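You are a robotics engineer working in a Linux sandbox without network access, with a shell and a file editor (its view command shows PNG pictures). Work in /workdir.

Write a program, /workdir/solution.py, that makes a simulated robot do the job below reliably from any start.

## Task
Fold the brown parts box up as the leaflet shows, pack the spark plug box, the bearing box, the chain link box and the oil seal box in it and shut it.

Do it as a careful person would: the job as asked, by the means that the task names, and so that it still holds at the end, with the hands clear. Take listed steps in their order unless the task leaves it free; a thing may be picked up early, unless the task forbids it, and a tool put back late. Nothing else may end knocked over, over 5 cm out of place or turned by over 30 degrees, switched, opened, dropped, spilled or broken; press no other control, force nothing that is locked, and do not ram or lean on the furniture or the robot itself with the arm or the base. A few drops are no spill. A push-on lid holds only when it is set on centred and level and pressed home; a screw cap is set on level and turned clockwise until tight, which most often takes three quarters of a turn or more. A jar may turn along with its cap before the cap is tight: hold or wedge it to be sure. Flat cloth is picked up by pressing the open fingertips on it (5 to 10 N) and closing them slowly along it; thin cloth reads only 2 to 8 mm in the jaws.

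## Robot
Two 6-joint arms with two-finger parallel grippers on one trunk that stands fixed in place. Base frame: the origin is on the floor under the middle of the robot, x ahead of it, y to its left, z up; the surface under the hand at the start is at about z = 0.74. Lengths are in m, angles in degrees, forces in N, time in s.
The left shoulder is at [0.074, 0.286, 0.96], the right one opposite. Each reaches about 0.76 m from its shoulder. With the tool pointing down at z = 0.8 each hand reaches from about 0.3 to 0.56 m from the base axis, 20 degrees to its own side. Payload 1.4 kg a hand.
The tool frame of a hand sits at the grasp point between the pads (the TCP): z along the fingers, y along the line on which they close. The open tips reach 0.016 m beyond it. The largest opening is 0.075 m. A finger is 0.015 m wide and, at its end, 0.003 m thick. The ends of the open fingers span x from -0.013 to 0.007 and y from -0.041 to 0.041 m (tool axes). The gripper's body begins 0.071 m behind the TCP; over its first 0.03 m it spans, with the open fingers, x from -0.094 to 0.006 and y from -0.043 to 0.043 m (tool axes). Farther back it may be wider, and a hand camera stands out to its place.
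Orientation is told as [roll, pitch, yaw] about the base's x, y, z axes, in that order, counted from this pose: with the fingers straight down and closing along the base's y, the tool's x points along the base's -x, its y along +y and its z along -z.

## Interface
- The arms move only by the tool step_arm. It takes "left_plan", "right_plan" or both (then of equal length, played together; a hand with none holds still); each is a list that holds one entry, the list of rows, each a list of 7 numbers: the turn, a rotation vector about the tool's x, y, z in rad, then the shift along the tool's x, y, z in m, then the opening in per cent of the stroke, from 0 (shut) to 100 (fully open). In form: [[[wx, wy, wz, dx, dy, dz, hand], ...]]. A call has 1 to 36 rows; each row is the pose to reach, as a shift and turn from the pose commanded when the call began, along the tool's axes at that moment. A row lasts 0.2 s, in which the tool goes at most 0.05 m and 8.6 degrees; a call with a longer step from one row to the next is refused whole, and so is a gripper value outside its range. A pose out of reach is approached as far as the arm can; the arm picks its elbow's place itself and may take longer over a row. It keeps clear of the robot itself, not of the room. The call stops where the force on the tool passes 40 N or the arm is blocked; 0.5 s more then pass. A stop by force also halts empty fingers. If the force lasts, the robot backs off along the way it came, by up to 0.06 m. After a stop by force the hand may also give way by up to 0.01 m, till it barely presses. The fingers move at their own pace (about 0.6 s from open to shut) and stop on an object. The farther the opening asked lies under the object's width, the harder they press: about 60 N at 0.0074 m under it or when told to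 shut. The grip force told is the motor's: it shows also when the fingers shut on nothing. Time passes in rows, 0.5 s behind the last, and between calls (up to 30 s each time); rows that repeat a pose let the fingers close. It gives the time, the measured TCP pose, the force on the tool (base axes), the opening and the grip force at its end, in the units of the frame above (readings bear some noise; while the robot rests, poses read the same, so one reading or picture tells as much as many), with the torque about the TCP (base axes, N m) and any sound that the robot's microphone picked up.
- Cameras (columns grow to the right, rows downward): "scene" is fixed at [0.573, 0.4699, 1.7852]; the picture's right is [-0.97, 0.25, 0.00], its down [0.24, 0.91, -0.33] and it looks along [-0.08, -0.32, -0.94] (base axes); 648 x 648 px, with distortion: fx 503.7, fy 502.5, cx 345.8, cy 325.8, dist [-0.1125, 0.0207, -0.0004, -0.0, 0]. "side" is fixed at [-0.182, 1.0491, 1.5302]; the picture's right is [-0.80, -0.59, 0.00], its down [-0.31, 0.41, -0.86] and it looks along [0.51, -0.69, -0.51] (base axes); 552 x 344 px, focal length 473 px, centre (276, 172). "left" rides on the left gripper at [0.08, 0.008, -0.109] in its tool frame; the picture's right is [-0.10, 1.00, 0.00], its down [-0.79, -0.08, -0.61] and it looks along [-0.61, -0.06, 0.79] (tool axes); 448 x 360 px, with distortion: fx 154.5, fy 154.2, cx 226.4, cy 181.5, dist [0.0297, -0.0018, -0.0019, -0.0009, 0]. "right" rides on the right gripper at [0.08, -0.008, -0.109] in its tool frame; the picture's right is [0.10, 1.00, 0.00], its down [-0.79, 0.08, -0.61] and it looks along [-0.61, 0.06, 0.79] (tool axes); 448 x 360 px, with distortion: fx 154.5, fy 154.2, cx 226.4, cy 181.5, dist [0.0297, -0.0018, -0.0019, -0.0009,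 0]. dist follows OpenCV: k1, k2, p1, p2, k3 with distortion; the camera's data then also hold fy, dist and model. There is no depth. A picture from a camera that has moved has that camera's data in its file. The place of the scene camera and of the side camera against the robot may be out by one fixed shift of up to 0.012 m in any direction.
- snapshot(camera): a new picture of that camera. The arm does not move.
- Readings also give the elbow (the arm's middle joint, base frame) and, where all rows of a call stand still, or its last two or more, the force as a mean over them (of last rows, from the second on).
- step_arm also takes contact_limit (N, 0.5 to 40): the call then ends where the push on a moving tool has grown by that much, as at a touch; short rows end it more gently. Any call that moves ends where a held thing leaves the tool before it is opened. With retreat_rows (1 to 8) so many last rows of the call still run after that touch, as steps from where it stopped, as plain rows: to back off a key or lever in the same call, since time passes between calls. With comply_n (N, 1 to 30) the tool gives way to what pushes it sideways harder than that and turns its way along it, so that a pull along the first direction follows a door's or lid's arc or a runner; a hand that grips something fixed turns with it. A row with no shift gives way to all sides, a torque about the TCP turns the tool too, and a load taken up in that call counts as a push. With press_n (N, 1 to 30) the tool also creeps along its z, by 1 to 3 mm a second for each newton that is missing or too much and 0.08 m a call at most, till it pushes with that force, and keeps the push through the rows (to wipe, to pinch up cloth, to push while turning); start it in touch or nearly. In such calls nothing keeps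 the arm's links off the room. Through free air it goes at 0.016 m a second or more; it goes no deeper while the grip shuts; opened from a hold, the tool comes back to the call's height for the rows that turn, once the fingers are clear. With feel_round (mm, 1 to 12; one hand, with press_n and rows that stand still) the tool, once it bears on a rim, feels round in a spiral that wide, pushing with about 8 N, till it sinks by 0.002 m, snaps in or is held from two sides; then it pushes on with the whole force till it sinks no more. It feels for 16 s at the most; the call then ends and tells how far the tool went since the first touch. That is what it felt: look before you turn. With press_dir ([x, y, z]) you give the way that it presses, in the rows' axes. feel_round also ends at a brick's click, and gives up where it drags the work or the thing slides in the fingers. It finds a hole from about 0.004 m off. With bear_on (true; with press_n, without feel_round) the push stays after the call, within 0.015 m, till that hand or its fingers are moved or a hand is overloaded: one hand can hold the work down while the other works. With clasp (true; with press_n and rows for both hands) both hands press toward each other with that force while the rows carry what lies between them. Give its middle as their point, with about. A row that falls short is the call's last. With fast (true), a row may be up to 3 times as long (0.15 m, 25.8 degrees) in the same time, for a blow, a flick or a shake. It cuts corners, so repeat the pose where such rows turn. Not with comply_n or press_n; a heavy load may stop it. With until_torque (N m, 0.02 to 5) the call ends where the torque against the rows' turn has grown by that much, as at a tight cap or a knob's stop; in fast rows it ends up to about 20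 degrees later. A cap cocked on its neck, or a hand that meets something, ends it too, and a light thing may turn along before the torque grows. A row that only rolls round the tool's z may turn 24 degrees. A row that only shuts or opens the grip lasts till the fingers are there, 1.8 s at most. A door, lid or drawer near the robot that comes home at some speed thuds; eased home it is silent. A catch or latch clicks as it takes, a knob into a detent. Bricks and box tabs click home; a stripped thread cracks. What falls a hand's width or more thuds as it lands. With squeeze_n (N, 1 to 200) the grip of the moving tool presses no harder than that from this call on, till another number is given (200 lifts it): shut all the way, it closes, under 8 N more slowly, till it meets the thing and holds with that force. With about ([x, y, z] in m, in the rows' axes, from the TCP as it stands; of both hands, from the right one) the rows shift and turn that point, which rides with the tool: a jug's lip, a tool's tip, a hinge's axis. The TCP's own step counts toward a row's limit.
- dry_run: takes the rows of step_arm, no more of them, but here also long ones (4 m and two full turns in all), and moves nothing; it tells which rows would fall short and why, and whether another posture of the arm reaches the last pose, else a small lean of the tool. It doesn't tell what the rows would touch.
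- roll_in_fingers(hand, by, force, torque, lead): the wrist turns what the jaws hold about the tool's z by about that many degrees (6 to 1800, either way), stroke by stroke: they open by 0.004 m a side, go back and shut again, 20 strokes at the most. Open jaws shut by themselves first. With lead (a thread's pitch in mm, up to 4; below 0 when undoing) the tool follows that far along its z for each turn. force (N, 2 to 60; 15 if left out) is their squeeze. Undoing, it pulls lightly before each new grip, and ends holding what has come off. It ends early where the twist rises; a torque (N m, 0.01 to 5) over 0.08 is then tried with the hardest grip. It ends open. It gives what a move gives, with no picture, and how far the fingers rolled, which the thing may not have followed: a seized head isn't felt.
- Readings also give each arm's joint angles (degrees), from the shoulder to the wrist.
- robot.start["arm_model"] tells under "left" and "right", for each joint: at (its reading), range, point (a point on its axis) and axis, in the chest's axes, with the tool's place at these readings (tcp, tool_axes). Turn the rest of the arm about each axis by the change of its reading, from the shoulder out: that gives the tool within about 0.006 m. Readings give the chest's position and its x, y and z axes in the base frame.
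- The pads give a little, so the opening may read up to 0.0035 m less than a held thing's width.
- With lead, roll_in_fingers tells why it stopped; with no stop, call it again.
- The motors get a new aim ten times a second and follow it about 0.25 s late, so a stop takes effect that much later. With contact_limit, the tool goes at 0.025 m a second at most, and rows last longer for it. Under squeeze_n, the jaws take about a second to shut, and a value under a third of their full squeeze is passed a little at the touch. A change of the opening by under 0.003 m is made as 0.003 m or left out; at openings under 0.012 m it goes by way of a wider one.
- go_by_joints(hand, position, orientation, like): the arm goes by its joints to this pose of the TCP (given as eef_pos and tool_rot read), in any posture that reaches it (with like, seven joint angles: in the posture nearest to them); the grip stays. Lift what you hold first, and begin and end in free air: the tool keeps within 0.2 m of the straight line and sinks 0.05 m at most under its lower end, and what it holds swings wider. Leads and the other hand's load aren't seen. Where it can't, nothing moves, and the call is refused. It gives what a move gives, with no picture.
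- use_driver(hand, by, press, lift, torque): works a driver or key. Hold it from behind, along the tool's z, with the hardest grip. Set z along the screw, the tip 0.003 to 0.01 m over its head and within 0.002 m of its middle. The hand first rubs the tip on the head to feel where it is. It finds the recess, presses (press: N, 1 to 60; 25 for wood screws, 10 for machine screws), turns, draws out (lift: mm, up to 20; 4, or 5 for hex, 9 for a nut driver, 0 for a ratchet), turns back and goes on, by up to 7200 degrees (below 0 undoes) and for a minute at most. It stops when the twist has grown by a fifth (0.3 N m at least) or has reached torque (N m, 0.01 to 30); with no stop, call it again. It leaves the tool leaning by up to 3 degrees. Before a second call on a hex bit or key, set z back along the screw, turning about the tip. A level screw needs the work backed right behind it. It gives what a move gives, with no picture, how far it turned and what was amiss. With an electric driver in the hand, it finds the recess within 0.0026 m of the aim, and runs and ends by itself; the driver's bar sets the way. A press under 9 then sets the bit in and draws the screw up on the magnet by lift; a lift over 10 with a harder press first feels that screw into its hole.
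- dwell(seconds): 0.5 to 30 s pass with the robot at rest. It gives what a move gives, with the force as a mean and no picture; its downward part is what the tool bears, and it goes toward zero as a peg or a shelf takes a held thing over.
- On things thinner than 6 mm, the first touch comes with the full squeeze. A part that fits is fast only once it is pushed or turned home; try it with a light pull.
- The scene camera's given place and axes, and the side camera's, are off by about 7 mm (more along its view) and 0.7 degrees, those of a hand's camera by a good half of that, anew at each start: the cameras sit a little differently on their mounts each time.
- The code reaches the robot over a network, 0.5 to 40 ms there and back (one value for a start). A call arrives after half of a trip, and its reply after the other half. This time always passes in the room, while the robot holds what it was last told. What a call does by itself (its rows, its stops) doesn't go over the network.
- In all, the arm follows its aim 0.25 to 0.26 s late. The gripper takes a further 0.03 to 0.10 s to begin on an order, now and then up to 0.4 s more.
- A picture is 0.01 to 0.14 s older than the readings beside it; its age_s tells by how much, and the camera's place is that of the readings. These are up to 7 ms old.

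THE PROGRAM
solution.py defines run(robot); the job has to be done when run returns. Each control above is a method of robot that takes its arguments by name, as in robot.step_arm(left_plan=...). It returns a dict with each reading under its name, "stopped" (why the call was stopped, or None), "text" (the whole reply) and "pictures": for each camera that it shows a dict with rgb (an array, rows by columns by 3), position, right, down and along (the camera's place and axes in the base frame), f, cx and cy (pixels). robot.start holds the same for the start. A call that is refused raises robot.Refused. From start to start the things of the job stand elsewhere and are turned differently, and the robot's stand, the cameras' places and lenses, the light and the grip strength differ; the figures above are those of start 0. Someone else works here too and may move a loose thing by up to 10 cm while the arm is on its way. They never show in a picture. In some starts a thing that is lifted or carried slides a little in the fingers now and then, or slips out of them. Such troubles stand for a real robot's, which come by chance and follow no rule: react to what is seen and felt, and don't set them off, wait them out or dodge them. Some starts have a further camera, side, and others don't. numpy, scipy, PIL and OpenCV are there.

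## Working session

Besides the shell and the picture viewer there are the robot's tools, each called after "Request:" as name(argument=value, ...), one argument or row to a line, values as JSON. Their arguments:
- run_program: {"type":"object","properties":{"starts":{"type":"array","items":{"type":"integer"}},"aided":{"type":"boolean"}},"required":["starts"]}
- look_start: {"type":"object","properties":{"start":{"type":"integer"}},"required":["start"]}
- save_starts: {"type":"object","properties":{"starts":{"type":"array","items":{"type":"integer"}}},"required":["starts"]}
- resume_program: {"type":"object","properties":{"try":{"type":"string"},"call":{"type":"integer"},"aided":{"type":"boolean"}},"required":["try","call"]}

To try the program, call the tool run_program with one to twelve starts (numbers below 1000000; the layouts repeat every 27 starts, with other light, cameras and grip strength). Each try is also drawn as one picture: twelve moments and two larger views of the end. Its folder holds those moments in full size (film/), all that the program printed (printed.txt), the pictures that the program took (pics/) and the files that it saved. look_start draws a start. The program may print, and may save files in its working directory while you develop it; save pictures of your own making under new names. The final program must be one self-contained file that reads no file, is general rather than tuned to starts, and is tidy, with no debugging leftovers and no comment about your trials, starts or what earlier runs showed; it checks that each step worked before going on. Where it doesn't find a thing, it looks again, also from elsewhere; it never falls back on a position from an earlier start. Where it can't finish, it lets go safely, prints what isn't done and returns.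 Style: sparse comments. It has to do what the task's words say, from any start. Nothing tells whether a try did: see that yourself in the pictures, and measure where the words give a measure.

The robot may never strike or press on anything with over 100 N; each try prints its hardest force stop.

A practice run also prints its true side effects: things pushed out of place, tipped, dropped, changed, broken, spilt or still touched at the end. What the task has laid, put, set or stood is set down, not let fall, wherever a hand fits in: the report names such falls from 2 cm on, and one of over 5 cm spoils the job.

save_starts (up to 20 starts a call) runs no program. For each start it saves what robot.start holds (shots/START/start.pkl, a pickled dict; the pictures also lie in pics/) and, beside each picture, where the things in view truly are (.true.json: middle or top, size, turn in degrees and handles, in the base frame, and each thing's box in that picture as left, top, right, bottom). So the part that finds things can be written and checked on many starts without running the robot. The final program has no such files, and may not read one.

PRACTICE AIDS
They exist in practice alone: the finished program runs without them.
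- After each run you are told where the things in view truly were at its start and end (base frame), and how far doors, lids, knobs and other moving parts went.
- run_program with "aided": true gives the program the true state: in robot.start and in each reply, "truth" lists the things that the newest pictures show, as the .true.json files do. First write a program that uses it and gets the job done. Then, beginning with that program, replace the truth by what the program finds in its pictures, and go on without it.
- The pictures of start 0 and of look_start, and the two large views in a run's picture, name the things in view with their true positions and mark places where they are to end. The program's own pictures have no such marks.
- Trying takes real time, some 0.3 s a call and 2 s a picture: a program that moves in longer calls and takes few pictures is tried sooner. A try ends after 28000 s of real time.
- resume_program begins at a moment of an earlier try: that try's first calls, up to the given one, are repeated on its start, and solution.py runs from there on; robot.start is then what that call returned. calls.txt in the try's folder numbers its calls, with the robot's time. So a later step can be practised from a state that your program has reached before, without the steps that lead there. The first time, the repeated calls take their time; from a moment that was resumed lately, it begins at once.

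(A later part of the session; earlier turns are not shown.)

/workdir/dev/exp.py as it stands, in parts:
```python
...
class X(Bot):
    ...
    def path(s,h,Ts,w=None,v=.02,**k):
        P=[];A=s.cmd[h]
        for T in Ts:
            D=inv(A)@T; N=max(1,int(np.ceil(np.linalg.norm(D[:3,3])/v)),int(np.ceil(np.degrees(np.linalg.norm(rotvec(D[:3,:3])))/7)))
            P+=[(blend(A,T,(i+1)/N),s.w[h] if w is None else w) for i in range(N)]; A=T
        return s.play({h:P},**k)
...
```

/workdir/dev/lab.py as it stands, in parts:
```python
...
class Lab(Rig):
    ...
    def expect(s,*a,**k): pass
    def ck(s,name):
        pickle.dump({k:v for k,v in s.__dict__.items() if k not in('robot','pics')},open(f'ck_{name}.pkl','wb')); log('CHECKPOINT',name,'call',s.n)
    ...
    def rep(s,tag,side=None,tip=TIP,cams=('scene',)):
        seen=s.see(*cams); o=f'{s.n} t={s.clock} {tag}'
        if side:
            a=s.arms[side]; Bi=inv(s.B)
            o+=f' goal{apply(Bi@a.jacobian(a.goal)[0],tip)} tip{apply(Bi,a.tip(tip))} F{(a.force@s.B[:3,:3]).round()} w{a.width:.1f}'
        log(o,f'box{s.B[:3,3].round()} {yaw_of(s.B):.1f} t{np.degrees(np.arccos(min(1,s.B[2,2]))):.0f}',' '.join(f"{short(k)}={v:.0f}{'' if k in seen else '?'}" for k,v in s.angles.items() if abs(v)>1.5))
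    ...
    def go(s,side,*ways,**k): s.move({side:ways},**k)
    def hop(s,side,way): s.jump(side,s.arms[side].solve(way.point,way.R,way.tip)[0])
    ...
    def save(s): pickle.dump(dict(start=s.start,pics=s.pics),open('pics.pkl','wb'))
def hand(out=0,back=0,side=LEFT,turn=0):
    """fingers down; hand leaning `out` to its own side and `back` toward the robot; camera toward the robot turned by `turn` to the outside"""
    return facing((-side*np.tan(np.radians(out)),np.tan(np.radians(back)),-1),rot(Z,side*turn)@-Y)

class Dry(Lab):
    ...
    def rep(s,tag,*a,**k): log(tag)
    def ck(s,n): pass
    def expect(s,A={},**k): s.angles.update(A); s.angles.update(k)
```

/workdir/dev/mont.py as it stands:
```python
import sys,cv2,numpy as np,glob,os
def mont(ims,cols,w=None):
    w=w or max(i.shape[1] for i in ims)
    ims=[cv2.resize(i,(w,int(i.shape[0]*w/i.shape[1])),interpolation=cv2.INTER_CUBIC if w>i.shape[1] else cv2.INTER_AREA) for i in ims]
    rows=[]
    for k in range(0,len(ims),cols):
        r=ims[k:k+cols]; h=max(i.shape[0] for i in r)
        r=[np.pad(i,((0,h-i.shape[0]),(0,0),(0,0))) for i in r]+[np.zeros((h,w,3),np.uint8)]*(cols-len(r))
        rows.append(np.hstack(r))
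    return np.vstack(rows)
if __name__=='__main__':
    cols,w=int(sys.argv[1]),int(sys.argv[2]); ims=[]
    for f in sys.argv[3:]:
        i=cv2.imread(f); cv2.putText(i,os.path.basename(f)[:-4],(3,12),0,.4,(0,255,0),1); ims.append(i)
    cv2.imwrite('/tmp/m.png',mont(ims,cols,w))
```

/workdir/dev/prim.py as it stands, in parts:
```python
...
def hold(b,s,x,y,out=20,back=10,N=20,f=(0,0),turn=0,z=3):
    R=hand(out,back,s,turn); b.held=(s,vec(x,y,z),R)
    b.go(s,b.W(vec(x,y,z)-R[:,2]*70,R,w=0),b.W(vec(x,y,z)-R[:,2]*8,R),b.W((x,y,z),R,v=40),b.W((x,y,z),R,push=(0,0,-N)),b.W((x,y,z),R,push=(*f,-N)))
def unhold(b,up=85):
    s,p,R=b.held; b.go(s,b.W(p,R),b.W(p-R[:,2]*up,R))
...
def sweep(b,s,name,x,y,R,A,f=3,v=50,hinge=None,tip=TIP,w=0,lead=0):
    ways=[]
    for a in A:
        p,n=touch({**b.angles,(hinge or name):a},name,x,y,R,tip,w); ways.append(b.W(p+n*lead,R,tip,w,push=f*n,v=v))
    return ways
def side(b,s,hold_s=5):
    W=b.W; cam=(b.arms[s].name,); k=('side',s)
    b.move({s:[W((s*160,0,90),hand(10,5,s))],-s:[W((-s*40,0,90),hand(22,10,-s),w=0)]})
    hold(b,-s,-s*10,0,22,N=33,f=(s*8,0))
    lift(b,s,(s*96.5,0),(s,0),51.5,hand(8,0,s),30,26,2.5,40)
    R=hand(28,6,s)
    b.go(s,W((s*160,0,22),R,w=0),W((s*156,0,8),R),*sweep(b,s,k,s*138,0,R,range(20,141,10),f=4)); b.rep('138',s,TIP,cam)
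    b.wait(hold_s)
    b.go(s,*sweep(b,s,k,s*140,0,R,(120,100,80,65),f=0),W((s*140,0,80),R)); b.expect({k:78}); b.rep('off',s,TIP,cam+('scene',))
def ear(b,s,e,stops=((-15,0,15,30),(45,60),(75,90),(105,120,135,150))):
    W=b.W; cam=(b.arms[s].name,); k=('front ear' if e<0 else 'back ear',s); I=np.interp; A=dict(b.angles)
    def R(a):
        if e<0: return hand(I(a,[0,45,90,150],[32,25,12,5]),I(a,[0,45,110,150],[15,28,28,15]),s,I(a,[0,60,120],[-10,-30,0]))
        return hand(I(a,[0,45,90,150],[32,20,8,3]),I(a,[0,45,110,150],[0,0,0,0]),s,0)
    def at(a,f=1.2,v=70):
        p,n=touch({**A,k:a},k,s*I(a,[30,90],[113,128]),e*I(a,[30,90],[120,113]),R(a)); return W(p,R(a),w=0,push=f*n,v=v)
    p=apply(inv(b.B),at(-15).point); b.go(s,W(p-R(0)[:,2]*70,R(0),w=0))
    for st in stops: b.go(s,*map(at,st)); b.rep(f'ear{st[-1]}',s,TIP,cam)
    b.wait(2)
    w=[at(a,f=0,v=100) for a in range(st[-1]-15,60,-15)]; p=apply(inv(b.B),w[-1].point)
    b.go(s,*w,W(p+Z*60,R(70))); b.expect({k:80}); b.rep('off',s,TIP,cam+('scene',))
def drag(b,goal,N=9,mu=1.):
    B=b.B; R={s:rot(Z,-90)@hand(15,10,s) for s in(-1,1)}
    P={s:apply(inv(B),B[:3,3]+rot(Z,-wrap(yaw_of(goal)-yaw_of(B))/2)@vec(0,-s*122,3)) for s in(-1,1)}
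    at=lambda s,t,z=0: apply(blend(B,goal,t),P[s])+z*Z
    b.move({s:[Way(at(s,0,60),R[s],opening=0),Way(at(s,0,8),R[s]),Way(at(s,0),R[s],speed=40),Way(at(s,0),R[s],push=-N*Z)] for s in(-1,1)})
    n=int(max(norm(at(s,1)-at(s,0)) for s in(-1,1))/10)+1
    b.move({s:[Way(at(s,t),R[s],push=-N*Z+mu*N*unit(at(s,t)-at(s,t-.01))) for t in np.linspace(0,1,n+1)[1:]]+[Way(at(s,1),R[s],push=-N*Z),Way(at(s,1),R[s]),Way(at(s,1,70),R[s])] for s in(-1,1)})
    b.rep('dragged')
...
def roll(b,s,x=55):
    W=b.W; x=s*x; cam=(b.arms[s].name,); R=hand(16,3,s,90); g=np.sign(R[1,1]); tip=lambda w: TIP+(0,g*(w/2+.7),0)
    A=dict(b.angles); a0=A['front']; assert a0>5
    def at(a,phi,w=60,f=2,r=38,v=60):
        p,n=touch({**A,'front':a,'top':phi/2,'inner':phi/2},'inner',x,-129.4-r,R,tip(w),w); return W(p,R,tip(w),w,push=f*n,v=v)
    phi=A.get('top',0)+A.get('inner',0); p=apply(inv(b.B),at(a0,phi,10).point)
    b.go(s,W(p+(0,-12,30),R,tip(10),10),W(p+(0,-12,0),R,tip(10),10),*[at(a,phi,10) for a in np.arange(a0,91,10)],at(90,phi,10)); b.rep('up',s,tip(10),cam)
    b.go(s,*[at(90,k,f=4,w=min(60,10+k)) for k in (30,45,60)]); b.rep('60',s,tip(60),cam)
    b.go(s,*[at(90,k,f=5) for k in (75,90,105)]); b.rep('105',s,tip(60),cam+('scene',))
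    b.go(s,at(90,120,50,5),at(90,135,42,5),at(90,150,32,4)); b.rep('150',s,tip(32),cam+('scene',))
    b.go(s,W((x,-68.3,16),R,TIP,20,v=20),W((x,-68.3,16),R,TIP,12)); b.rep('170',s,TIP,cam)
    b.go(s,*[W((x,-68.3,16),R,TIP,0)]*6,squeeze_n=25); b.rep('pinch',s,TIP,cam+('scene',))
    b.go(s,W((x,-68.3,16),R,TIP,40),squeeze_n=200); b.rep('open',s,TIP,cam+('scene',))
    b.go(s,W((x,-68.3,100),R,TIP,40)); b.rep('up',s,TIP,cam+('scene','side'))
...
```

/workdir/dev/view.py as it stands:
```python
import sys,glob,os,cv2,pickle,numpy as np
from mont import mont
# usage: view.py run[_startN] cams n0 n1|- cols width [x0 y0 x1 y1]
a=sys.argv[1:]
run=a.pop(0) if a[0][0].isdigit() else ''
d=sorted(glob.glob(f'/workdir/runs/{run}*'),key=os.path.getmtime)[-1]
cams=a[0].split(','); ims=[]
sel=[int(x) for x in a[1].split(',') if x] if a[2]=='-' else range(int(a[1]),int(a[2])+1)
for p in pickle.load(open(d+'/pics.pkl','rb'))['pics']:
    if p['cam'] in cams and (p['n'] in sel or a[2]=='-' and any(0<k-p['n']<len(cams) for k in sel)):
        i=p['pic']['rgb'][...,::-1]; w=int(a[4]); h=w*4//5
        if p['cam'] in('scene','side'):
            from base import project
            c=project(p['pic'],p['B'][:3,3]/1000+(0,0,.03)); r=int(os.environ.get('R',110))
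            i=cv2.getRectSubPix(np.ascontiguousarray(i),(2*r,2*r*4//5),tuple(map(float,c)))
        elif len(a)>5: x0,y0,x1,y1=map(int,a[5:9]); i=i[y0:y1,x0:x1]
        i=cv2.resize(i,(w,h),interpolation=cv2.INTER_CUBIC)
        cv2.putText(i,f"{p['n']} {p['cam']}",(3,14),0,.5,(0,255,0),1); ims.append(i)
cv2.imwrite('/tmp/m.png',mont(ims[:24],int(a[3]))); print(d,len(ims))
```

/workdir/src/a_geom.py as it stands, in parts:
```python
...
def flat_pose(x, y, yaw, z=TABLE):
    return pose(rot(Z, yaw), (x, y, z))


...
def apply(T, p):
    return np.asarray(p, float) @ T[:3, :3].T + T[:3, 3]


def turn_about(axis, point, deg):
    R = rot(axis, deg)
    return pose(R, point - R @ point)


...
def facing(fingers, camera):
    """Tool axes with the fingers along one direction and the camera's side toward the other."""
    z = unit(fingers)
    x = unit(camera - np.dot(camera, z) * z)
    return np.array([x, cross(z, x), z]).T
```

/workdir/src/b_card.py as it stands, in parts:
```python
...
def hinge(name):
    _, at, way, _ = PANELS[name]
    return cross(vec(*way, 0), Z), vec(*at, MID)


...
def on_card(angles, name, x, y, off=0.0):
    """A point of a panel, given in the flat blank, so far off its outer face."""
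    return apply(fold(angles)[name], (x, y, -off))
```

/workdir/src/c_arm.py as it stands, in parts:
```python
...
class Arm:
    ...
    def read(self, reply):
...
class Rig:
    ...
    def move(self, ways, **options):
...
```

Request:
resume_program(
  try="025_start0",
  call=67,
  aided=true,
)

```text
start 0: the program crashed; ended at 125 s after 8 calls; force stops 0; side effects: pk box is still touched; picture: runs/026_start0/film.png
truly, at the start (base frame, m): brown parts box middle [0.434, 0.036, 0.741], turned -108.0 degrees; spark plug box middle [0.468, -0.346, 0.76], turned 53.0 degrees; brown parts box inside top [0.436, 0.035, 0.743], turned -108.0 degrees; bearing box middle [0.519, -0.279, 0.758], turned 53.0 degrees; chain link box middle [0.375, -0.276, 0.758], turned 53.0 degrees; oil seal box middle [0.427, -0.209, 0.757], turned 53.0 degrees; brown parts box inner wall middle [0.287, 0.083, 0.741], turned to -0.0 degrees (shut 90.0, open 0.0); brown parts box wall top middle [0.314, 0.074, 0.741], turned to -0.0 degrees (shut 90.0, open 0.0); brown parts box front wall middle [0.341, 0.066, 0.741], turned to -0.0 degrees (shut 90.0, open 0.0); brown parts box right front ear middle [0.304, -0.051, 0.741], turned to -0.0 degrees (shut 90.0, open 0.0); brown parts box right side middle [0.397, -0.08, 0.741], turned to 0.0 degrees (shut 90.0, open 0.0); brown parts box left front ear middle [0.378, 0.182, 0.741], turned to -0.0 degrees (shut 90.0, open 0.0); order board middle [0.449, -0.276, 0.744], turned 53.0 degrees; brown parts box left side middle [0.471, 0.152, 0.741], turned to 0.0 degrees (shut 90.0, open 0.0); brown parts box back wall middle [0.527, 0.006, 0.741], turned to -0.0 degrees (shut 90.0, open 0.0); brown parts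 box right back ear middle [0.489, -0.11, 0.741], turned to 0.0 degrees (shut 90.0, open 0.0)
truly, at the end (base frame, m): brown parts box middle [0.459, 0.044, 0.741], turned -95.0 degrees; spark plug box middle [0.468, -0.346, 0.76], turned 53.0 degrees; brown parts box inside top [0.46, 0.044, 0.743], turned -95.0 degrees; bearing box middle [0.519, -0.279, 0.758], turned 53.0 degrees; chain link box middle [0.375, -0.276, 0.758], turned 53.0 degrees; oil seal box middle [0.427, -0.209, 0.757], turned 53.0 degrees; brown parts box left side middle [0.468, 0.151, 0.765], turned to 65.8 degrees (shut 90.0, open 0.0); brown parts box left front ear middle [0.393, 0.131, 0.777], turned to 79.3 degrees (shut 90.0, open 0.0); brown parts box inner wall middle [0.305, 0.058, 0.742], turned to 0.0 degrees (shut 90.0, open 0.0); brown parts box left back ear middle [0.565, 0.142, 0.764], turned to -1.3 degrees (shut 90.0, open 0.0); brown parts box wall top middle [0.333, 0.055, 0.742], turned to -0.0 degrees (shut 90.0, open 0.0); brown parts box back wall middle [0.556, 0.035, 0.742], turned to 0.0 degrees (shut 90.0, open 0.0); brown parts box right front ear middle [0.379, -0.029, 0.776], turned to 79.8 degrees (shut 90.0, open 0.0); brown parts box front wall middle [0.362, 0.053, 0.742], turned to 0.0 degrees (shut 90.0, open 0.0); brown parts box right side middle [0.449, -0.062, 0.765], turned to 67.4 degrees (shut 90.0, open 0.0); brown parts box right back ear middle [0.546, -0.071, 0.765], turned to -0.8 degrees (shut 90.0, open 0.0)
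truly, parts that move: brown parts box inner wall turns from 90 (shut) to 0 (open) degrees: -0 at the start, -0 to -0 on the way, 0 at the end; brown parts box wall top turns from 90 (shut) to 0 (open) degrees: -0 at the start, -0 to -0 on the way, -0 at the end; brown parts box front wall turns from 90 (shut) to 0 (open) degrees: -0 at the start, -0 to -0 on the way, 0 at the end; brown parts box right front ear turns from 90 (shut) to 0 (open) degrees: -0 at the start, -6.5 to 145.1 on the way, 79.8 at the end; brown parts box right side turns from 90 (shut) to 0 (open) degrees: 0 at the start, 0 to 137.7 on the way, 67.4 at the end; brown parts box left front ear turns from 90 (shut) to 0 (open) degrees: -0 at the start, -1.9 to 143.9 on the way, 79.3 at the end; brown parts box left side turns from 90 (shut) to 0 (open) degrees: 0 at the start, 0 to 135.3 on the way, 65.8 at the end; brown parts box back wall turns from 90 (shut) to 0 (open) degrees: -0 at the start, -0 to -0 on the way, 0 at the end
Traceback (most recent call last):
  File "solution.py", line 9, in run
    roll(b,RIGHT); b.ck('rolled')
    ~~~~^^^^^^^^^
  File "/workdir/dev/prim.py", line 68, in roll
    A=dict(b.angles); a0=A['front']; assert a0>5
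                                            ^^^^
AssertionError
```

```bash
cd /workdir; dev/ll | sed 's/ t=[0-9.]*//' | cut -c1-250; cd dev; python view.py right 60 120 3 440
```

```text
== 026_start0
  seat [  57.5 -189.4    0.4]
73 lift45 goal[  42.1 -162.3   79.9] tip[  50.1 -131.1   82.8] F[-1. -2. -3.] w30.0 box[459.  44. 740.] -95.0 t0 Rfe=80 Rs=67 Lfe=79 Ls=66
75 off goal[  55.  -194.    57.9] tip[  55.5 -195.6   57. ] F[-4.  3. -2.] w30.0 box[459.  44. 740.] -95.0 t0 Rfe=80 Rs=67 Lfe=79 Ls=66
CHECKPOINT lifted call 75
/workdir/runs/026_start0 2
```

View /tmp/m.png

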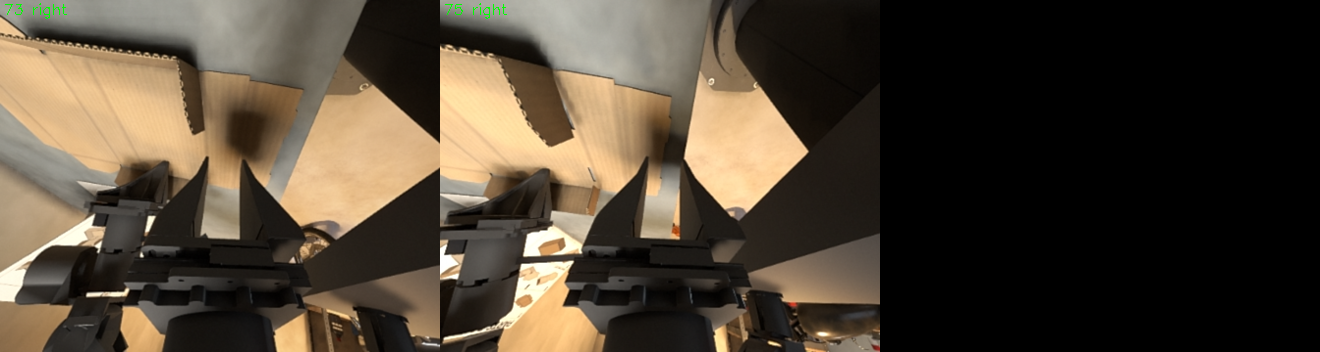

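```bash
cd /workdir; cat >> dev/prim.py <<'E'
def tilt(b,s,e,deg=42,back=-3,y=0,N=30):
    W=b.W; cam=(b.arms[s].name,); k=('side',s); a=b.angles[k]; O=vec(0,0,0)
    def at(a,M=np.eye(4),r=30,**kw):
        T=M@turn_about(*hinge(k),a-90); R=facing((0,np.tan(np.radians(back)),-1),-Y)
        return W(apply(T,(s*96.5,y,1.5+r)),T[:3,:3]@R,O,**kw)
    b.go(s,at(a,r=100,w=36),at(a,r=60),at(a,v=80))
    b.go(s,at(80,w=0),squeeze_n=N); b.rep('grip',s,O,cam)
    M=lambda t: turn_about(-e*X,vec(0,e*71.6,0),t)
    B=b.B
    b.go(s,*[at(80,M(t),push=-3*Z) for t in np.linspace(0,deg,8)[1:]]); b.rep('tilted',s,O,cam+('scene',)); b.B=B
    b.go(s,*[at(80,M(t),push=-1*Z) for t in np.linspace(deg,0,8)[1:]],at(80,w=30),at(80,r=100),squeeze_n=200); b.rep('down',s,O,cam+('scene',))
E
cat > solution.py <<'E'
import sys
sys.path.insert(0,'/workdir/dev')
from prim import *
def seq(b):
    unhold(b,100); b.go(LEFT,b.W((-170,0,130),hand(15,10,LEFT)))
    tilt(b,RIGHT,-1); b.expect(front=18); b.ck('lifted')
    b.go(RIGHT,b.W((130,-110,110),hand(14,5,RIGHT,45)),b.W((55,-195,90),hand(14,5,RIGHT,90)))
    hold(b,LEFT,-48,0,26,N=25,turn=0)
    roll(b,RIGHT); b.ck('rolled')
def run(robot):
    b=Lab(robot,0,('025','ears'))
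    try: seq(b)
    finally: b.save()
if __name__=='__main__':
    b=Dry(flat_pose(451,47,-99),{('side',1):67,('side',-1):66})
    for s in (LEFT,RIGHT): b.hop(s,b.W((s*150,0,130),hand(10,10,s)))
    hold(b,LEFT,-35,45,18,N=15); seq(b)
E
DRY=1 python solution.py
```

```text
grip
tilted
down
   body 179 at row 6/31
up
60
105
150
170
pinch
open
up
```

Request:
resume_program(
  try="025_start0",
  call=67,
  aided=true,
)

```text
start 0: the program crashed; ended at 127 s after 14 calls; force stops 1, the hardest at 50 N; side effects: pk box is still touched; picture: runs/027_start0/film.png
truly, at the start (base frame, m): brown parts box middle [0.434, 0.036, 0.741], turned -108.0 degrees; spark plug box middle [0.468, -0.346, 0.76], turned 53.0 degrees; brown parts box inside top [0.436, 0.035, 0.743], turned -108.0 degrees; bearing box middle [0.519, -0.279, 0.758], turned 53.0 degrees; chain link box middle [0.375, -0.276, 0.758], turned 53.0 degrees; oil seal box middle [0.427, -0.209, 0.757], turned 53.0 degrees; brown parts box inner wall middle [0.287, 0.083, 0.741], turned to -0.0 degrees (shut 90.0, open 0.0); brown parts box wall top middle [0.314, 0.074, 0.741], turned to -0.0 degrees (shut 90.0, open 0.0); brown parts box front wall middle [0.341, 0.066, 0.741], turned to -0.0 degrees (shut 90.0, open 0.0); brown parts box right front ear middle [0.304, -0.051, 0.741], turned to -0.0 degrees (shut 90.0, open 0.0); brown parts box right side middle [0.397, -0.08, 0.741], turned to 0.0 degrees (shut 90.0, open 0.0); brown parts box left front ear middle [0.378, 0.182, 0.741], turned to -0.0 degrees (shut 90.0, open 0.0); order board middle [0.449, -0.276, 0.744], turned 53.0 degrees; brown parts box left side middle [0.471, 0.152, 0.741], turned to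 0.0 degrees (shut 90.0, open 0.0); brown parts box back wall middle [0.527, 0.006, 0.741], turned to -0.0 degrees (shut 90.0, open 0.0); brown parts box right back ear middle [0.489, -0.11, 0.741], turned to 0.0 degrees (shut 90.0, open 0.0)
truly, at the end (base frame, m): brown parts box middle [0.455, 0.055, 0.741], turned -99.0 degrees; spark plug box middle [0.468, -0.346, 0.76], turned 53.0 degrees; brown parts box inside top [0.457, 0.055, 0.743], turned -99.0 degrees; bearing box middle [0.519, -0.279, 0.758], turned 53.0 degrees; chain link box middle [0.375, -0.276, 0.758], turned 53.0 degrees; oil seal box middle [0.427, -0.209, 0.757], turned 53.0 degrees; brown parts box left side middle [0.472, 0.161, 0.765], turned to 65.8 degrees (shut 90.0, open 0.0); brown parts box left front ear middle [0.395, 0.146, 0.777], turned to 78.7 degrees (shut 90.0, open 0.0); brown parts box inner wall middle [0.305, 0.079, 0.761], turned to 1.3 degrees (shut 90.0, open 0.0); brown parts box wall top middle [0.332, 0.074, 0.754], turned to 1.3 degrees (shut 90.0, open 0.0); brown parts box left back ear middle [0.568, 0.147, 0.764], turned to -1.3 degrees (shut 90.0, open 0.0); brown parts box front wall middle [0.36, 0.07, 0.747], turned to 12.6 degrees (shut 90.0, open 0.0); brown parts box back wall middle [0.552, 0.04, 0.742], turned to 0.1 degrees (shut 90.0, open 0.0); brown parts box right front ear middle [0.371, -0.006, 0.772], turned to 79.3 degrees (shut 90.0, open 0.0); brown parts box right side middle [0.44, -0.045, 0.767], turned to 78.8 degrees (shut 90.0, open 0.0); brown parts box right back ear middle [0.535, -0.06, 0.766], turned to -0.8 degrees (shut 90.0, open 0.0)
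truly, parts that move: brown parts box inner wall turns from 90 (shut) to 0 (open) degrees: -0 at the start, -0 to 1.3 on the way, 1.3 at the end; brown parts box wall top turns from 90 (shut) to 0 (open) degrees: -0 at the start, -0 to 1.3 on the way, 1.3 at the end; brown parts box front wall turns from 90 (shut) to 0 (open) degrees: -0 at the start, -0 to 34.1 on the way, 12.6 at the end; brown parts box right front ear turns from 90 (shut) to 0 (open) degrees: -0 at the start, -0 to 80 on the way, 79.3 at the end; brown parts box right side turns from 90 (shut) to 0 (open) degrees: 0 at the start, 0 to 80.4 on the way, 78.8 at the end; brown parts box left front ear turns from 90 (shut) to 0 (open) degrees: -0 at the start, -0 to 79.4 on the way, 78.7 at the end; brown parts box left side turns from 90 (shut) to 0 (open) degrees: 0 at the start, 0 to 65.8 on the way, 65.8 at the end; brown parts box back wall turns from 90 (shut) to 0 (open) degrees: -0 at the start, -1.2 to 0.1 on the way, 0.1 at the end
Traceback (most recent call last):
  File "solution.py", line 12, in run
    try: seq(b)
         ~~~^^^
  File "solution.py", line 9, in seq
    roll(b,RIGHT); b.ck('rolled')
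    ~~~~^^^^^^^^^
  File "/workdir/dev/prim.py", line 72, in roll
    b.go(s,W(p+(0,-12,30),R,tip(10),10),W(p+(0,-12,0),R,tip(10),10),*[at(a,phi,10) for a in np.arange(a0,91,10)],at(90,phi,10)); b.rep('up',s,tip(10),cam)
    ~~~~^^^^^^^^^^^^^^^^^^^^^^^^^^^^^^^^^^^^^^^^^^^^^^^^^^^^^^^^^^^^^^^^^^^^^^^^^^^^^^^^^^^^^^^^^^^^^^^^^^^^^^^^^^^^^^^^^^^^^^^
  File "/workdir/dev/lab.py", line 74, in go
    def go(s,side,*ways,**k): s.move({side:ways},**k)
                              ~~~~~~^^^^^^^^^^^^^^^^^
  File "/workdir/src/c_arm.py", line 201, in move
    self.play({s: sum(legs, []) for s, legs in plans.items()}, **options)
    ~~~~~~~~~^^^^^^^^^^^^^^^^^^^^^^^^^^^^^^^^^^^^^^^^^^^^^^^^^^^^^^^^^^^^
  File "/workdir/dev/lab.py", line 56, in play
    super().play(plans,**o)
    ~~~~~~~~~~~~^^^^^^^^^^^
  File "/workdir/src/c_arm.py", line 192, in play
    raise Failed(f"the arm stopped: {stopped}")
a_geom.Failed: the arm stopped: stopped in row 6 (right hand): the force on the tool passed its limit at 50 N (the readings are from after the stop); the commanded pose is now the measured one
```

```bash
cd /workdir; dev/ll | sed 's/ t=[0-9.]*//' | cut -c1-250; cd dev; python view.py right 60 120 4 330
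```

```text
== 027_start0
72 grip goal[106.7   0.6  31. ] tip[106.    0.   31.5] F[ 6. -7.  2.] w8.0 box[452.  52. 740.] -99.1 t0 Rfe=80 Rs=72 Lfe=79 Ls=66
75 tilted goal[97.3  7.9 31.4] tip[100.4   1.8  32.8] F[-2.  2.  2.] w2.4 box[422.  52. 781.] -98.3 t34 front=34 Rfe=79 Rs=80 Lfe=79? Ls=66
78 down goal[117.6  -4.1 100. ] tip[116.2  -3.2  99.8] F[-0.  1. -3.] w30.4 box[455.  55. 740.] -98.7 t0 front=13 Rfe=79 Rs=79 Lfe=79 Ls=66
CHECKPOINT lifted call 78
   # 81 ['stops so far: 1, the hardest at 50 N', 'stopped in row 6 (right hand): the force on the tool passed its limit at 50 N (the readings are from after the stop); the commanded pose is now the measured one']
/workdir/runs/027_start0 3
```

View /tmp/m.png

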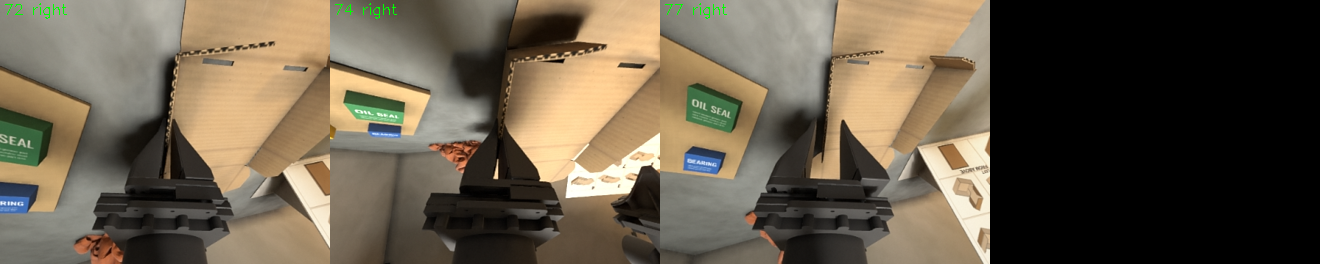

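```bash
cd /workdir; python - <<'E'
p=open('dev/prim.py').read()
p=p.replace("b.go(s,at(80,w=0),squeeze_n=N); b.rep('grip',s,O,cam)","b.go(s,*[at(80,w=0)]*5,squeeze_n=N); b.rep('grip',s,O,cam)")
p=p.replace("def tilt(b,s,e,deg=42,","def tilt(b,s,e,deg=50,")
a=p.index("    phi=A.get('top',0)"); z=p.index("    b.go(s,*[at(90,k,f=4,w=min(60,10+k))")
p=p[:a]+'''    phi=A.get('top',0)+A.get('inner',0)
    def edge(a,out=0,up=0,f=3):
        Ra=hand(16,np.interp(a,[40,90],[16,3]),s,90); E=on_card({**A,'front':a},'inner',x,-184)
        d=np.interp(a,[15,90],[12,18]); return W(E+Ra[:,2]*d+(0,-out-1.5-.12*d,up),Ra,TIP,0,push=(0,f*(out==0),f*cos(a)*(out==0)),v=70)
    b.go(s,edge(a0,12,40),edge(a0,12),*[edge(a) for a in np.linspace(a0,90,9)]); b.rep('up',s,TIP,cam+('scene',))
'''+p[z:]
open('dev/prim.py','w').write(p)
E
DRY=1 python solution.py
```

```text
grip
tilted
down
   body 180 at row 4/22
up
60
105
150
170
pinch
open
up
```

Request:
resume_program(
  try="025_start0",
  call=67,
  aided=true,
)

```text
start 0: the program crashed; ended at 140 s after 25 calls; force stops 1, the hardest at 45 N; side effects: pk box is still touched; pk box roll is still touched; pk box inner is still touched; pk box left side is still touched; picture: runs/028_start0/film.png
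truly, at the start (base frame, m): brown parts box middle [0.434, 0.036, 0.741], turned -108.0 degrees; spark plug box middle [0.468, -0.346, 0.76], turned 53.0 degrees; brown parts box inside top [0.436, 0.035, 0.743], turned -108.0 degrees; bearing box middle [0.519, -0.279, 0.758], turned 53.0 degrees; chain link box middle [0.375, -0.276, 0.758], turned 53.0 degrees; oil seal box middle [0.427, -0.209, 0.757], turned 53.0 degrees; brown parts box inner wall middle [0.287, 0.083, 0.741], turned to -0.0 degrees (shut 90.0, open 0.0); brown parts box wall top middle [0.314, 0.074, 0.741], turned to -0.0 degrees (shut 90.0, open 0.0); brown parts box front wall middle [0.341, 0.066, 0.741], turned to -0.0 degrees (shut 90.0, open 0.0); brown parts box right front ear middle [0.304, -0.051, 0.741], turned to -0.0 degrees (shut 90.0, open 0.0); brown parts box right side middle [0.397, -0.08, 0.741], turned to 0.0 degrees (shut 90.0, open 0.0); brown parts box left front ear middle [0.378, 0.182, 0.741], turned to -0.0 degrees (shut 90.0, open 0.0); order board middle [0.449, -0.276, 0.744], turned 53.0 degrees; brown parts box left side middle [0.471, 0.152, 0.741], turned to 0.0 degrees (shut 90.0, open 0.0); brown parts box back wall middle [0.527, 0.006, 0.741], turned to -0.0 degrees (shut 90.0, open 0.0); brown parts box right back ear middle [0.489, -0.11, 0.741], turned to 0.0 degrees (shut 90.0, open 0.0)
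truly, at the end (base frame, m): brown parts box middle [0.454, 0.051, 0.741], turned -99.0 degrees; spark plug box middle [0.468, -0.346, 0.76], turned 53.0 degrees; brown parts box inside top [0.456, 0.051, 0.743], turned -99.0 degrees; bearing box middle [0.519, -0.279, 0.758], turned 53.0 degrees; chain link box middle [0.375, -0.276, 0.758], turned 53.0 degrees; oil seal box middle [0.427, -0.209, 0.757], turned 53.0 degrees; brown parts box left side middle [0.469, 0.148, 0.767], turned to 85.2 degrees (shut 90.0, open 0.0); brown parts box right front ear middle [0.385, -0.01, 0.769], turned to 109.4 degrees (shut 90.0, open 0.0); brown parts box left front ear middle [0.413, 0.132, 0.769], turned to 121.1 degrees (shut 90.0, open 0.0); brown parts box inner wall middle [0.414, 0.057, 0.795], turned to 4.7 degrees (shut 90.0, open 0.0); brown parts box wall top middle [0.386, 0.062, 0.793], turned to 81.9 degrees (shut 90.0, open 0.0); brown parts box front wall middle [0.383, 0.062, 0.767], turned to 89.4 degrees (shut 90.0, open 0.0); brown parts box right side middle [0.439, -0.046, 0.767], turned to 86.6 degrees (shut 90.0, open 0.0); brown parts box left back ear middle [0.565, 0.134, 0.767], turned to -1.3 degrees (shut 90.0, open 0.0); brown parts box back wall middle [0.55, 0.036, 0.742], turned to 0.0 degrees (shut 90.0, open 0.0); brown parts box right back ear middle [0.534, -0.061, 0.767], turned to -0.8 degrees (shut 90.0, open 0.0)
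truly, parts that move: brown parts box inner wall turns from 90 (shut) to 0 (open) degrees: -0 at the start, -0 to 13.8 on the way, 4.7 at the end; brown parts box wall top turns from 90 (shut) to 0 (open) degrees: -0 at the start, -0 to 81.9 on the way, 81.9 at the end; brown parts box front wall turns from 90 (shut) to 0 (open) degrees: -0 at the start, -0 to 98.2 on the way, 89.4 at the end; brown parts box right front ear turns from 90 (shut) to 0 (open) degrees: -0 at the start, -0 to 132.9 on the way, 109.4 at the end; brown parts box right side turns from 90 (shut) to 0 (open) degrees: 0 at the start, 0 to 86.6 on the way, 86.6 at the end; brown parts box left front ear turns from 90 (shut) to 0 (open) degrees: -0 at the start, -0 to 121.8 on the way, 121.1 at the end; brown parts box left side turns from 90 (shut) to 0 (open) degrees: 0 at the start, 0 to 85.2 on the way, 85.2 at the end; brown parts box back wall turns from 90 (shut) to 0 (open) degrees: -0 at the start, -1.1 to -0 on the way, 0 at the end
Traceback (most recent call last):
  File "solution.py", line 12, in run
    try: seq(b)
         ~~~^^^
  File "solution.py", line 9, in seq
    roll(b,RIGHT); b.ck('rolled')
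    ~~~~^^^^^^^^^
  File "/workdir/dev/prim.py", line 79, in roll
    b.go(s,W((x,-68.3,16),R,TIP,20,v=20),W((x,-68.3,16),R,TIP,12)); b.rep('170',s,TIP,cam)
    ~~~~^^^^^^^^^^^^^^^^^^^^^^^^^^^^^^^^^^^^^^^^^^^^^^^^^^^^^^^^^^
  File "/workdir/dev/lab.py", line 74, in go
    def go(s,side,*ways,**k): s.move({side:ways},**k)
                              ~~~~~~^^^^^^^^^^^^^^^^^
  File "/workdir/src/c_arm.py", line 201, in move
    self.play({s: sum(legs, []) for s, legs in plans.items()}, **options)
    ~~~~~~~~~^^^^^^^^^^^^^^^^^^^^^^^^^^^^^^^^^^^^^^^^^^^^^^^^^^^^^^^^^^^^
  File "/workdir/dev/lab.py", line 56, in play
    super().play(plans,**o)
    ~~~~~~~~~~~~^^^^^^^^^^^
  File "/workdir/src/c_arm.py", line 192, in play
    raise Failed(f"the arm stopped: {stopped}")
a_geom.Failed: the arm stopped: stopped in row 8 (right hand): the force on the tool passed its limit at 45 N (the readings are from after the stop); the commanded pose is now the measured one
```

```bash
cd /workdir; dev/ll | sed 's/ t=[0-9.]*//' | cut -c1-250; cd dev; python view.py right 80 120 4 330
```

```text
== 028_start0
72 grip goal[103.1   0.9  31. ] tip[102.8   0.   31.1] F[-4.  6.  3.] w2.4 box[451.  48. 740.] -99.4 t0 Rfe=80 Rs=80 Lfe=79 Ls=66
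75 tilted goal[99.6  2.8 31.7] tip[100.2   1.3  32. ] F[-3.  2.  1.] w2.4 box[421.  51. 790.] -99.0 t43 front=43 Rfe=79 Rs=80 Lfe=79? Ls=66
78 down goal[116.8  -2.6 100. ] tip[115.1  -2.1  99.9] F[-0.  1. -3.] w30.4 box[454.  51. 740.] -99.1 t0 front=18 Rfe=79 Rs=79 Lfe=79 Ls=66
CHECKPOINT lifted call 78
83 up goal[ 49.8 -73.7  96.6] tip[ 51.1 -72.9  97.5] F[ 5. -6.  1.] w0.0 box[454.  51. 740.] -98.9 t0 inner=6 top=7 front=84 Rfe=88 Rs=76 Lfe=87 Ls=66
85 60 goal[ 55.  -37.   80.3] tip[ 53.4 -38.3  80.5] F[ 4. -5.  5.] w60.0 box[454.  51. 740.] -98.9 t0 inner=14 top=26 front=98 Rfe=133 Rs=75 Lfe=113 Ls=66
88 105 goal[ 55.  -28.7  50. ] tip[ 53.2 -36.7  55.2] F[ 2. -3. 25.] w60.0 box[454.  51. 740.] -98.9 t0 inner=13 top=75 front=89 Rfe=110 Rs=85 Lfe=121 Ls=84
91 150 goal[ 55.  -17.9  37.7] tip[ 57.4 -37.5  47.3] F[ 2. -6. 32.] w31.2 box[454.  51. 740.] -98.9 t0 inner=13 top=75 front=89 Rfe=110 Rs=86 Lfe=122 Ls=84
   # 92 ['stops so far: 1, the hardest at 45 N', 'stopped in row 8 (right hand): the force on the tool passed its limit at 45 N (the readings are from after the stop); the commanded pose is now the measured one']
/workdir/runs/028_start0 4
```

View /tmp/m.png

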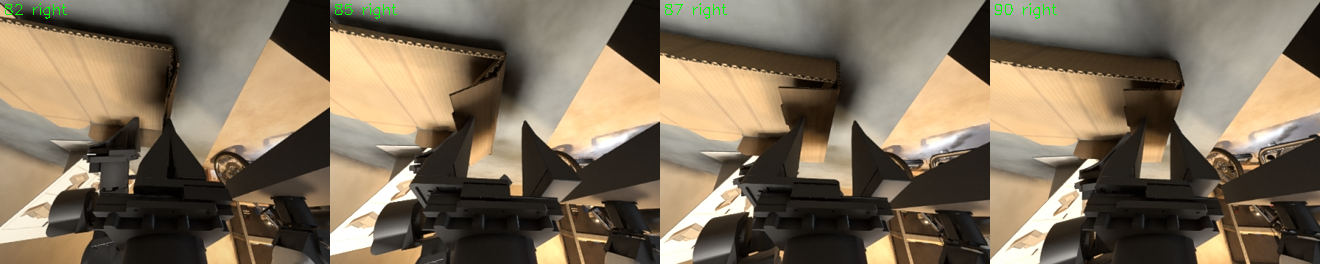

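```bash
cd /workdir; python - <<'E'
p=open('dev/prim.py').read()
p=p.replace("def side(b,s,hold_s=5):","def side(b,s,hold_s=5,over=140):").replace("range(20,141,10),f=4)","[*range(20,over,10),over],f=4)")
p=p.replace("    b.go(s,*w,W(p+Z*60,R(70))); b.expect({k:80}); b.rep('off',s,TIP,cam+('scene',))",
"""    b.go(s,*w,W(p+Z*60,R(70))); b.expect({k:80}); b.rep('off',s,TIP,cam+('scene',))
def upright(b,s,to=92):
    W=b.W; cam=(b.arms[s].name,); k=('side',s); R=hand(20,6,s)
    b.go(s,W((s*135,-20,85),R),*sweep(b,s,k,s*138,-20,R,(55,70,80,to),f=1.5)); b.rep('pushed',s,TIP,cam)
    b.go(s,*sweep(b,s,k,s*138,-20,R,(70,),f=0),W((s*125,-20,85),R)); b.rep('off',s,TIP,cam)""")
open('dev/prim.py','w').write(p)
E
cat > solution.py <<'E'
import sys
sys.path.insert(0,'/workdir/dev')
from prim import *
def seq(b):
    side(b,RIGHT,3,165); unhold(b); side(b,LEFT,3,152); b.ck('sides')
    unhold(b,40); hold(b,RIGHT,35,45,18,N=15)
    ear(b,LEFT,-1); upright(b,LEFT); unhold(b)
    b.move({RIGHT:[b.W((150,-60,100),hand(10,10,RIGHT))],LEFT:[b.W((-70,10,100),hand(20,10,LEFT))]})
    hold(b,LEFT,-35,45,18,N=15); ear(b,RIGHT,-1); upright(b,RIGHT)
    b.rep('ears',cams=('left','right','scene','side')); b.ck('ears')
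def run(robot):
    b=Lab(robot,0)
    try:
        for s in (LEFT,RIGHT): b.hop(s,b.W((s*150,0,130),hand(10,10,s)))
        drag(b,flat_pose(470,52,-82))
        seq(b)
    finally: b.save()
E
```

```text
(no output)
```

Request:
run_program(
  starts=[0],
  aided=true,
)

```text
start 0: the program ran to its end; ended at 113 s after 75 calls; force stops 0; side effects: pk box is still touched; picture: runs/029_start0/film.png
truly, at the start (base frame, m): brown parts box middle [0.434, 0.036, 0.741], turned -108.0 degrees; spark plug box middle [0.468, -0.346, 0.76], turned 53.0 degrees; brown parts box inside top [0.436, 0.035, 0.743], turned -108.0 degrees; bearing box middle [0.519, -0.279, 0.758], turned 53.0 degrees; chain link box middle [0.375, -0.276, 0.758], turned 53.0 degrees; oil seal box middle [0.427, -0.209, 0.757], turned 53.0 degrees; brown parts box inner wall middle [0.287, 0.083, 0.741], turned to -0.0 degrees (shut 90.0, open 0.0); brown parts box wall top middle [0.314, 0.074, 0.741], turned to -0.0 degrees (shut 90.0, open 0.0); brown parts box front wall middle [0.341, 0.066, 0.741], turned to -0.0 degrees (shut 90.0, open 0.0); brown parts box right front ear middle [0.304, -0.051, 0.741], turned to -0.0 degrees (shut 90.0, open 0.0); brown parts box right side middle [0.397, -0.08, 0.741], turned to 0.0 degrees (shut 90.0, open 0.0); brown parts box left front ear middle [0.378, 0.182, 0.741], turned to -0.0 degrees (shut 90.0, open 0.0); order board middle [0.449, -0.276, 0.744], turned 53.0 degrees; brown parts box left side middle [0.471, 0.152, 0.741], turned to 0.0 degrees (shut 90.0, open 0.0); brown parts box back wall middle [0.527, 0.006, 0.741], turned to -0.0 degrees (shut 90.0, open 0.0); brown parts box right back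 ear middle [0.489, -0.11, 0.741], turned to 0.0 degrees (shut 90.0, open 0.0)
truly, at the end (base frame, m): brown parts box middle [0.458, 0.049, 0.741], turned -93.0 degrees; spark plug box middle [0.468, -0.346, 0.76], turned 53.0 degrees; brown parts box inside top [0.46, 0.049, 0.743], turned -93.0 degrees; bearing box middle [0.519, -0.279, 0.758], turned 53.0 degrees; chain link box middle [0.375, -0.276, 0.758], turned 53.0 degrees; oil seal box middle [0.427, -0.209, 0.757], turned 53.0 degrees; brown parts box back wall middle [0.555, 0.043, 0.741], turned to 0.0 degrees (shut 90.0, open 0.0); brown parts box left side middle [0.464, 0.149, 0.767], turned to 81.3 degrees (shut 90.0, open 0.0); brown parts box left back ear middle [0.561, 0.146, 0.766], turned to -6.2 degrees (shut 90.0, open 0.0); brown parts box right side middle [0.452, -0.048, 0.767], turned to 88.2 degrees (shut 90.0, open 0.0); brown parts box right front ear middle [0.382, -0.015, 0.768], turned to 82.0 degrees (shut 90.0, open 0.0); brown parts box left front ear middle [0.389, 0.125, 0.771], turned to 79.8 degrees (shut 90.0, open 0.0); brown parts box right back ear middle [0.543, -0.07, 0.766], turned to -34.1 degrees (shut 90.0, open 0.0); brown parts box front wall middle [0.361, 0.055, 0.742], turned to 0.0 degrees (shut 90.0, open 0.0); brown parts box lid middle [0.647, 0.038, 0.742], turned to -0.0 degrees (shut 90.0, open 0.0); brown parts box left lid wing middle [0.657, 0.149, 0.742], turned to 0.0 degrees (shut 90.0, open 0.0)
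truly, parts that move: brown parts box inner wall turns from 90 (shut) to 0 (open) degrees: -0 at the start, -0 to -0 on the way, -0 at the end; brown parts box wall top turns from 90 (shut) to 0 (open) degrees: -0 at the start, -0 to -0 on the way, -0 at the end; brown parts box front wall turns from 90 (shut) to 0 (open) degrees: -0 at the start, -0 to -0 on the way, 0 at the end; brown parts box right front ear turns from 90 (shut) to 0 (open) degrees: -0 at the start, -68.6 to 146.9 on the way, 82 at the end; brown parts box right side turns from 90 (shut) to 0 (open) degrees: 0 at the start, 0 to 158 on the way, 88.2 at the end; brown parts box left front ear turns from 90 (shut) to 0 (open) degrees: -0 at the start, -19.9 to 144.7 on the way, 79.8 at the end; brown parts box left side turns from 90 (shut) to 0 (open) degrees: 0 at the start, 0 to 143.5 on the way, 81.3 at the end; brown parts box back wall turns from 90 (shut) to 0 (open) degrees: -0 at the start, -0 to -0 on the way, 0 at the end
```

```bash
cd /workdir; dev/ll | sed 's/ t=[0-9.]*//' | cut -c1-220
```

```text
== 029_start0
5 dragged box[457.  49. 740.] -93.6 t0 
  seat [150.4  -1.6  -1.8]
10 lift40 goal[135.8  -0.   31.3] tip[130.4  -1.7  34. ] F[10.  1.  0.] w30.4 box[457.  48. 740.] -93.6 t0 Rs=40
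12 off goal[158.    0.   23.8] tip[157.   -1.8  22.5] F[-3.  8. -3.] w29.6 box[457.  48. 740.] -93.6 t0 Rs=16
14 138 goal[57.   0.  14.5] tip[63.7 -3.4 20.1] F[11. -0. 20.] w0.0 box[457.  48. 740.] -93.6 t0 Rfe=-23 Rs=146 Rbe=-23
18 off goal[139.6   0.4  80. ] tip[140.3   1.9  78.8] F[-1.  1. -4.] w0.0 box[457.  48. 740.] -93.7 t0 Rfe=-34 Rs=88 Rbe=-34
  seat [-146.7   -0.1   -2.6]
24 lift40 goal[-135.3   -0.6   30.5] tip[-130.3    0.1   30.9] F[-11.   9.   2.] w30.8 box[457.  49. 740.] -93.8 t0 Rfe=-34 Rs=88 Ls=38 Rbe=-34
26 off goal[-157.6   -0.4   21.7] tip[-159.1   -4.7   20.4] F[-1.  3.  0.] w29.6 box[457.  49. 740.] -93.9 t0 Rfe=-34 Rs=88 Ls=15 Rbe=-34
28 138 goal[-60.8   0.   22.8] tip[-64.8  -2.6  24. ] F[-7. -4. 12.] w0.0 box[457.  49. 740.] -93.9 t0 Rfe=-34 Rs=88 Lfe=-11 Ls=141 Rbe=-34 Lbe=-11
32 off goal[-140.   -0.   80.] tip[-141.5    2.8   78.4] F[-0.  0. -3.] w0.0 box[457.  49. 740.] -93.9 t0 Rfe=-34 Rs=88 Lfe=-6 Ls=81 Rbe=-34 Lbe=-6
CHECKPOINT sides call 32
37 ear30 goal[ -76.2 -114.4   21.4] tip[ -76.  -119.7   20. ] F[-1.  3. -4.] w0.0 box[457.  49. 740.] -93.8 t0 Rfe=-34 Rs=88 Lfe=26 Ls=81 Rbe=-34 Lbe=-6?
39 ear60 goal[-61.7 -97.3  31.3] tip[-59.8 -99.7  31.1] F[-1. -1. -4.] w0.0 box[457.  49. 740.] -93.8 t0 Rfe=-34 Rs=88 Lfe=61 Ls=79 Rbe=-34 Lbe=-6?
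41 ear90 goal[-57.2 -78.6  39.6] tip[-56.  -76.9  39. ] F[-2. -5.  3.] w0.0 box[457.  49. 740.] -93.8 t0 Rfe=-34 Rs=88 Lfe=95 Ls=80 Rbe=-34 Lbe=-6?
43 ear150 goal[-72.1 -33.6  37.3] tip[-69.4 -24.   38.6] F[-1. -4.  1.] w0.0 box[457.  49. 740.] -93.8 t0 Rfe=-34 Rs=88 Lfe=145 Ls=73 Rbe=-34 Lbe=-6
47 off goal[-59.  -89.8  95.5] tip[-58.8 -86.1  95.9] F[ 1. -1. -3.] w0.0 box[457.  49. 740.] -93.8 t0 Rfe=-34 Rs=88 Lfe=80 Ls=68 Rbe=-34 Lbe=-6?
49 pushed goal[-97.9 -20.   43.1] tip[-97.4 -20.2  42.6] F[-2.  2. -3.] w0.0 box[457.  50. 740.] -93.8 t0 Rfe=-34 Rs=88 Lfe=80 Ls=90 Rbe=-34 Lbe=-6
51 off goal[-125.  -20.   85.] tip[-124.6  -19.2   82.5] F[ 1.  1. -4.] w0.0 box[457.  50. 740.] -93.8 t0 Rfe=-34 Rs=88 Lfe=80 Ls=81 Rbe=-34 Lbe=-6
   body 175 at row 0/12
57 ear30 goal[  72.9 -115.4   18.9] tip[  69.7 -126.8   18. ] F[ 2. -4.  3.] w0.0 box[458.  49. 740.] -93.4 t0 Rfe=29 Rs=82 Lfe=80 Ls=81 Rbe=-34? Lbe=-6
59 ear60 goal[ 57.9 -96.3  27.1] tip[ 54.7 -95.8  28.8] F[ 4. -3.  2.] w0.0 box[458.  49. 740.] -93.4 t0 Rfe=65 Rs=82 Lfe=80 Ls=81 Rbe=-34? Lbe=-6
61 ear90 goal[ 53.  -78.7  34.8] tip[ 51.7 -78.7  35.7] F[ 4. -4.  2.] w0.0 box[458.  49. 740.] -93.4 t0 Rfe=91 Rs=83 Lfe=80 Ls=81 Rbe=-34? Lbe=-6
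63 ear150 goal[ 67.2 -34.1  34.2] tip[ 64.4 -29.3  34.9] F[ 3. -7.  2.] w0.0 box[458.  49. 740.] -93.4 t0 Rfe=147 Rs=87 Lfe=80 Ls=81 Rbe=-34 Lbe=-6
67 off goal[ 54.9 -89.2  90.9] tip[ 53.6 -88.9  93.5] F[-2.  1. -4.] w0.0 box[458.  49. 740.] -93.4 t0 Rfe=82 Rs=82 Lfe=80 Ls=81 Rbe=-34? Lbe=-6
69 pushed goal[ 98.1 -20.   43.1] tip[ 98.3 -19.4  43.5] F[ 5. -5.  2.] w0.0 box[458.  49. 740.] -93.4 t0 Rfe=82 Rs=91 Lfe=80 Ls=81 Rbe=-34 Lbe=-6
71 off goal[125. -20.  85.] tip[123.9 -17.2  84.4] F[-1. -0. -4.] w0.0 box[458.  49. 740.] -93.4 t0 Rfe=82 Rs=88 Lfe=80 Ls=81 Rbe=-34 Lbe=-6
75 ears box[458.  49. 740.] -93.4 t0 Rfe=82 Rs=88 Lfe=80 Ls=81 Rbe=-34 Lbe=-6
CHECKPOINT ears call 75
```

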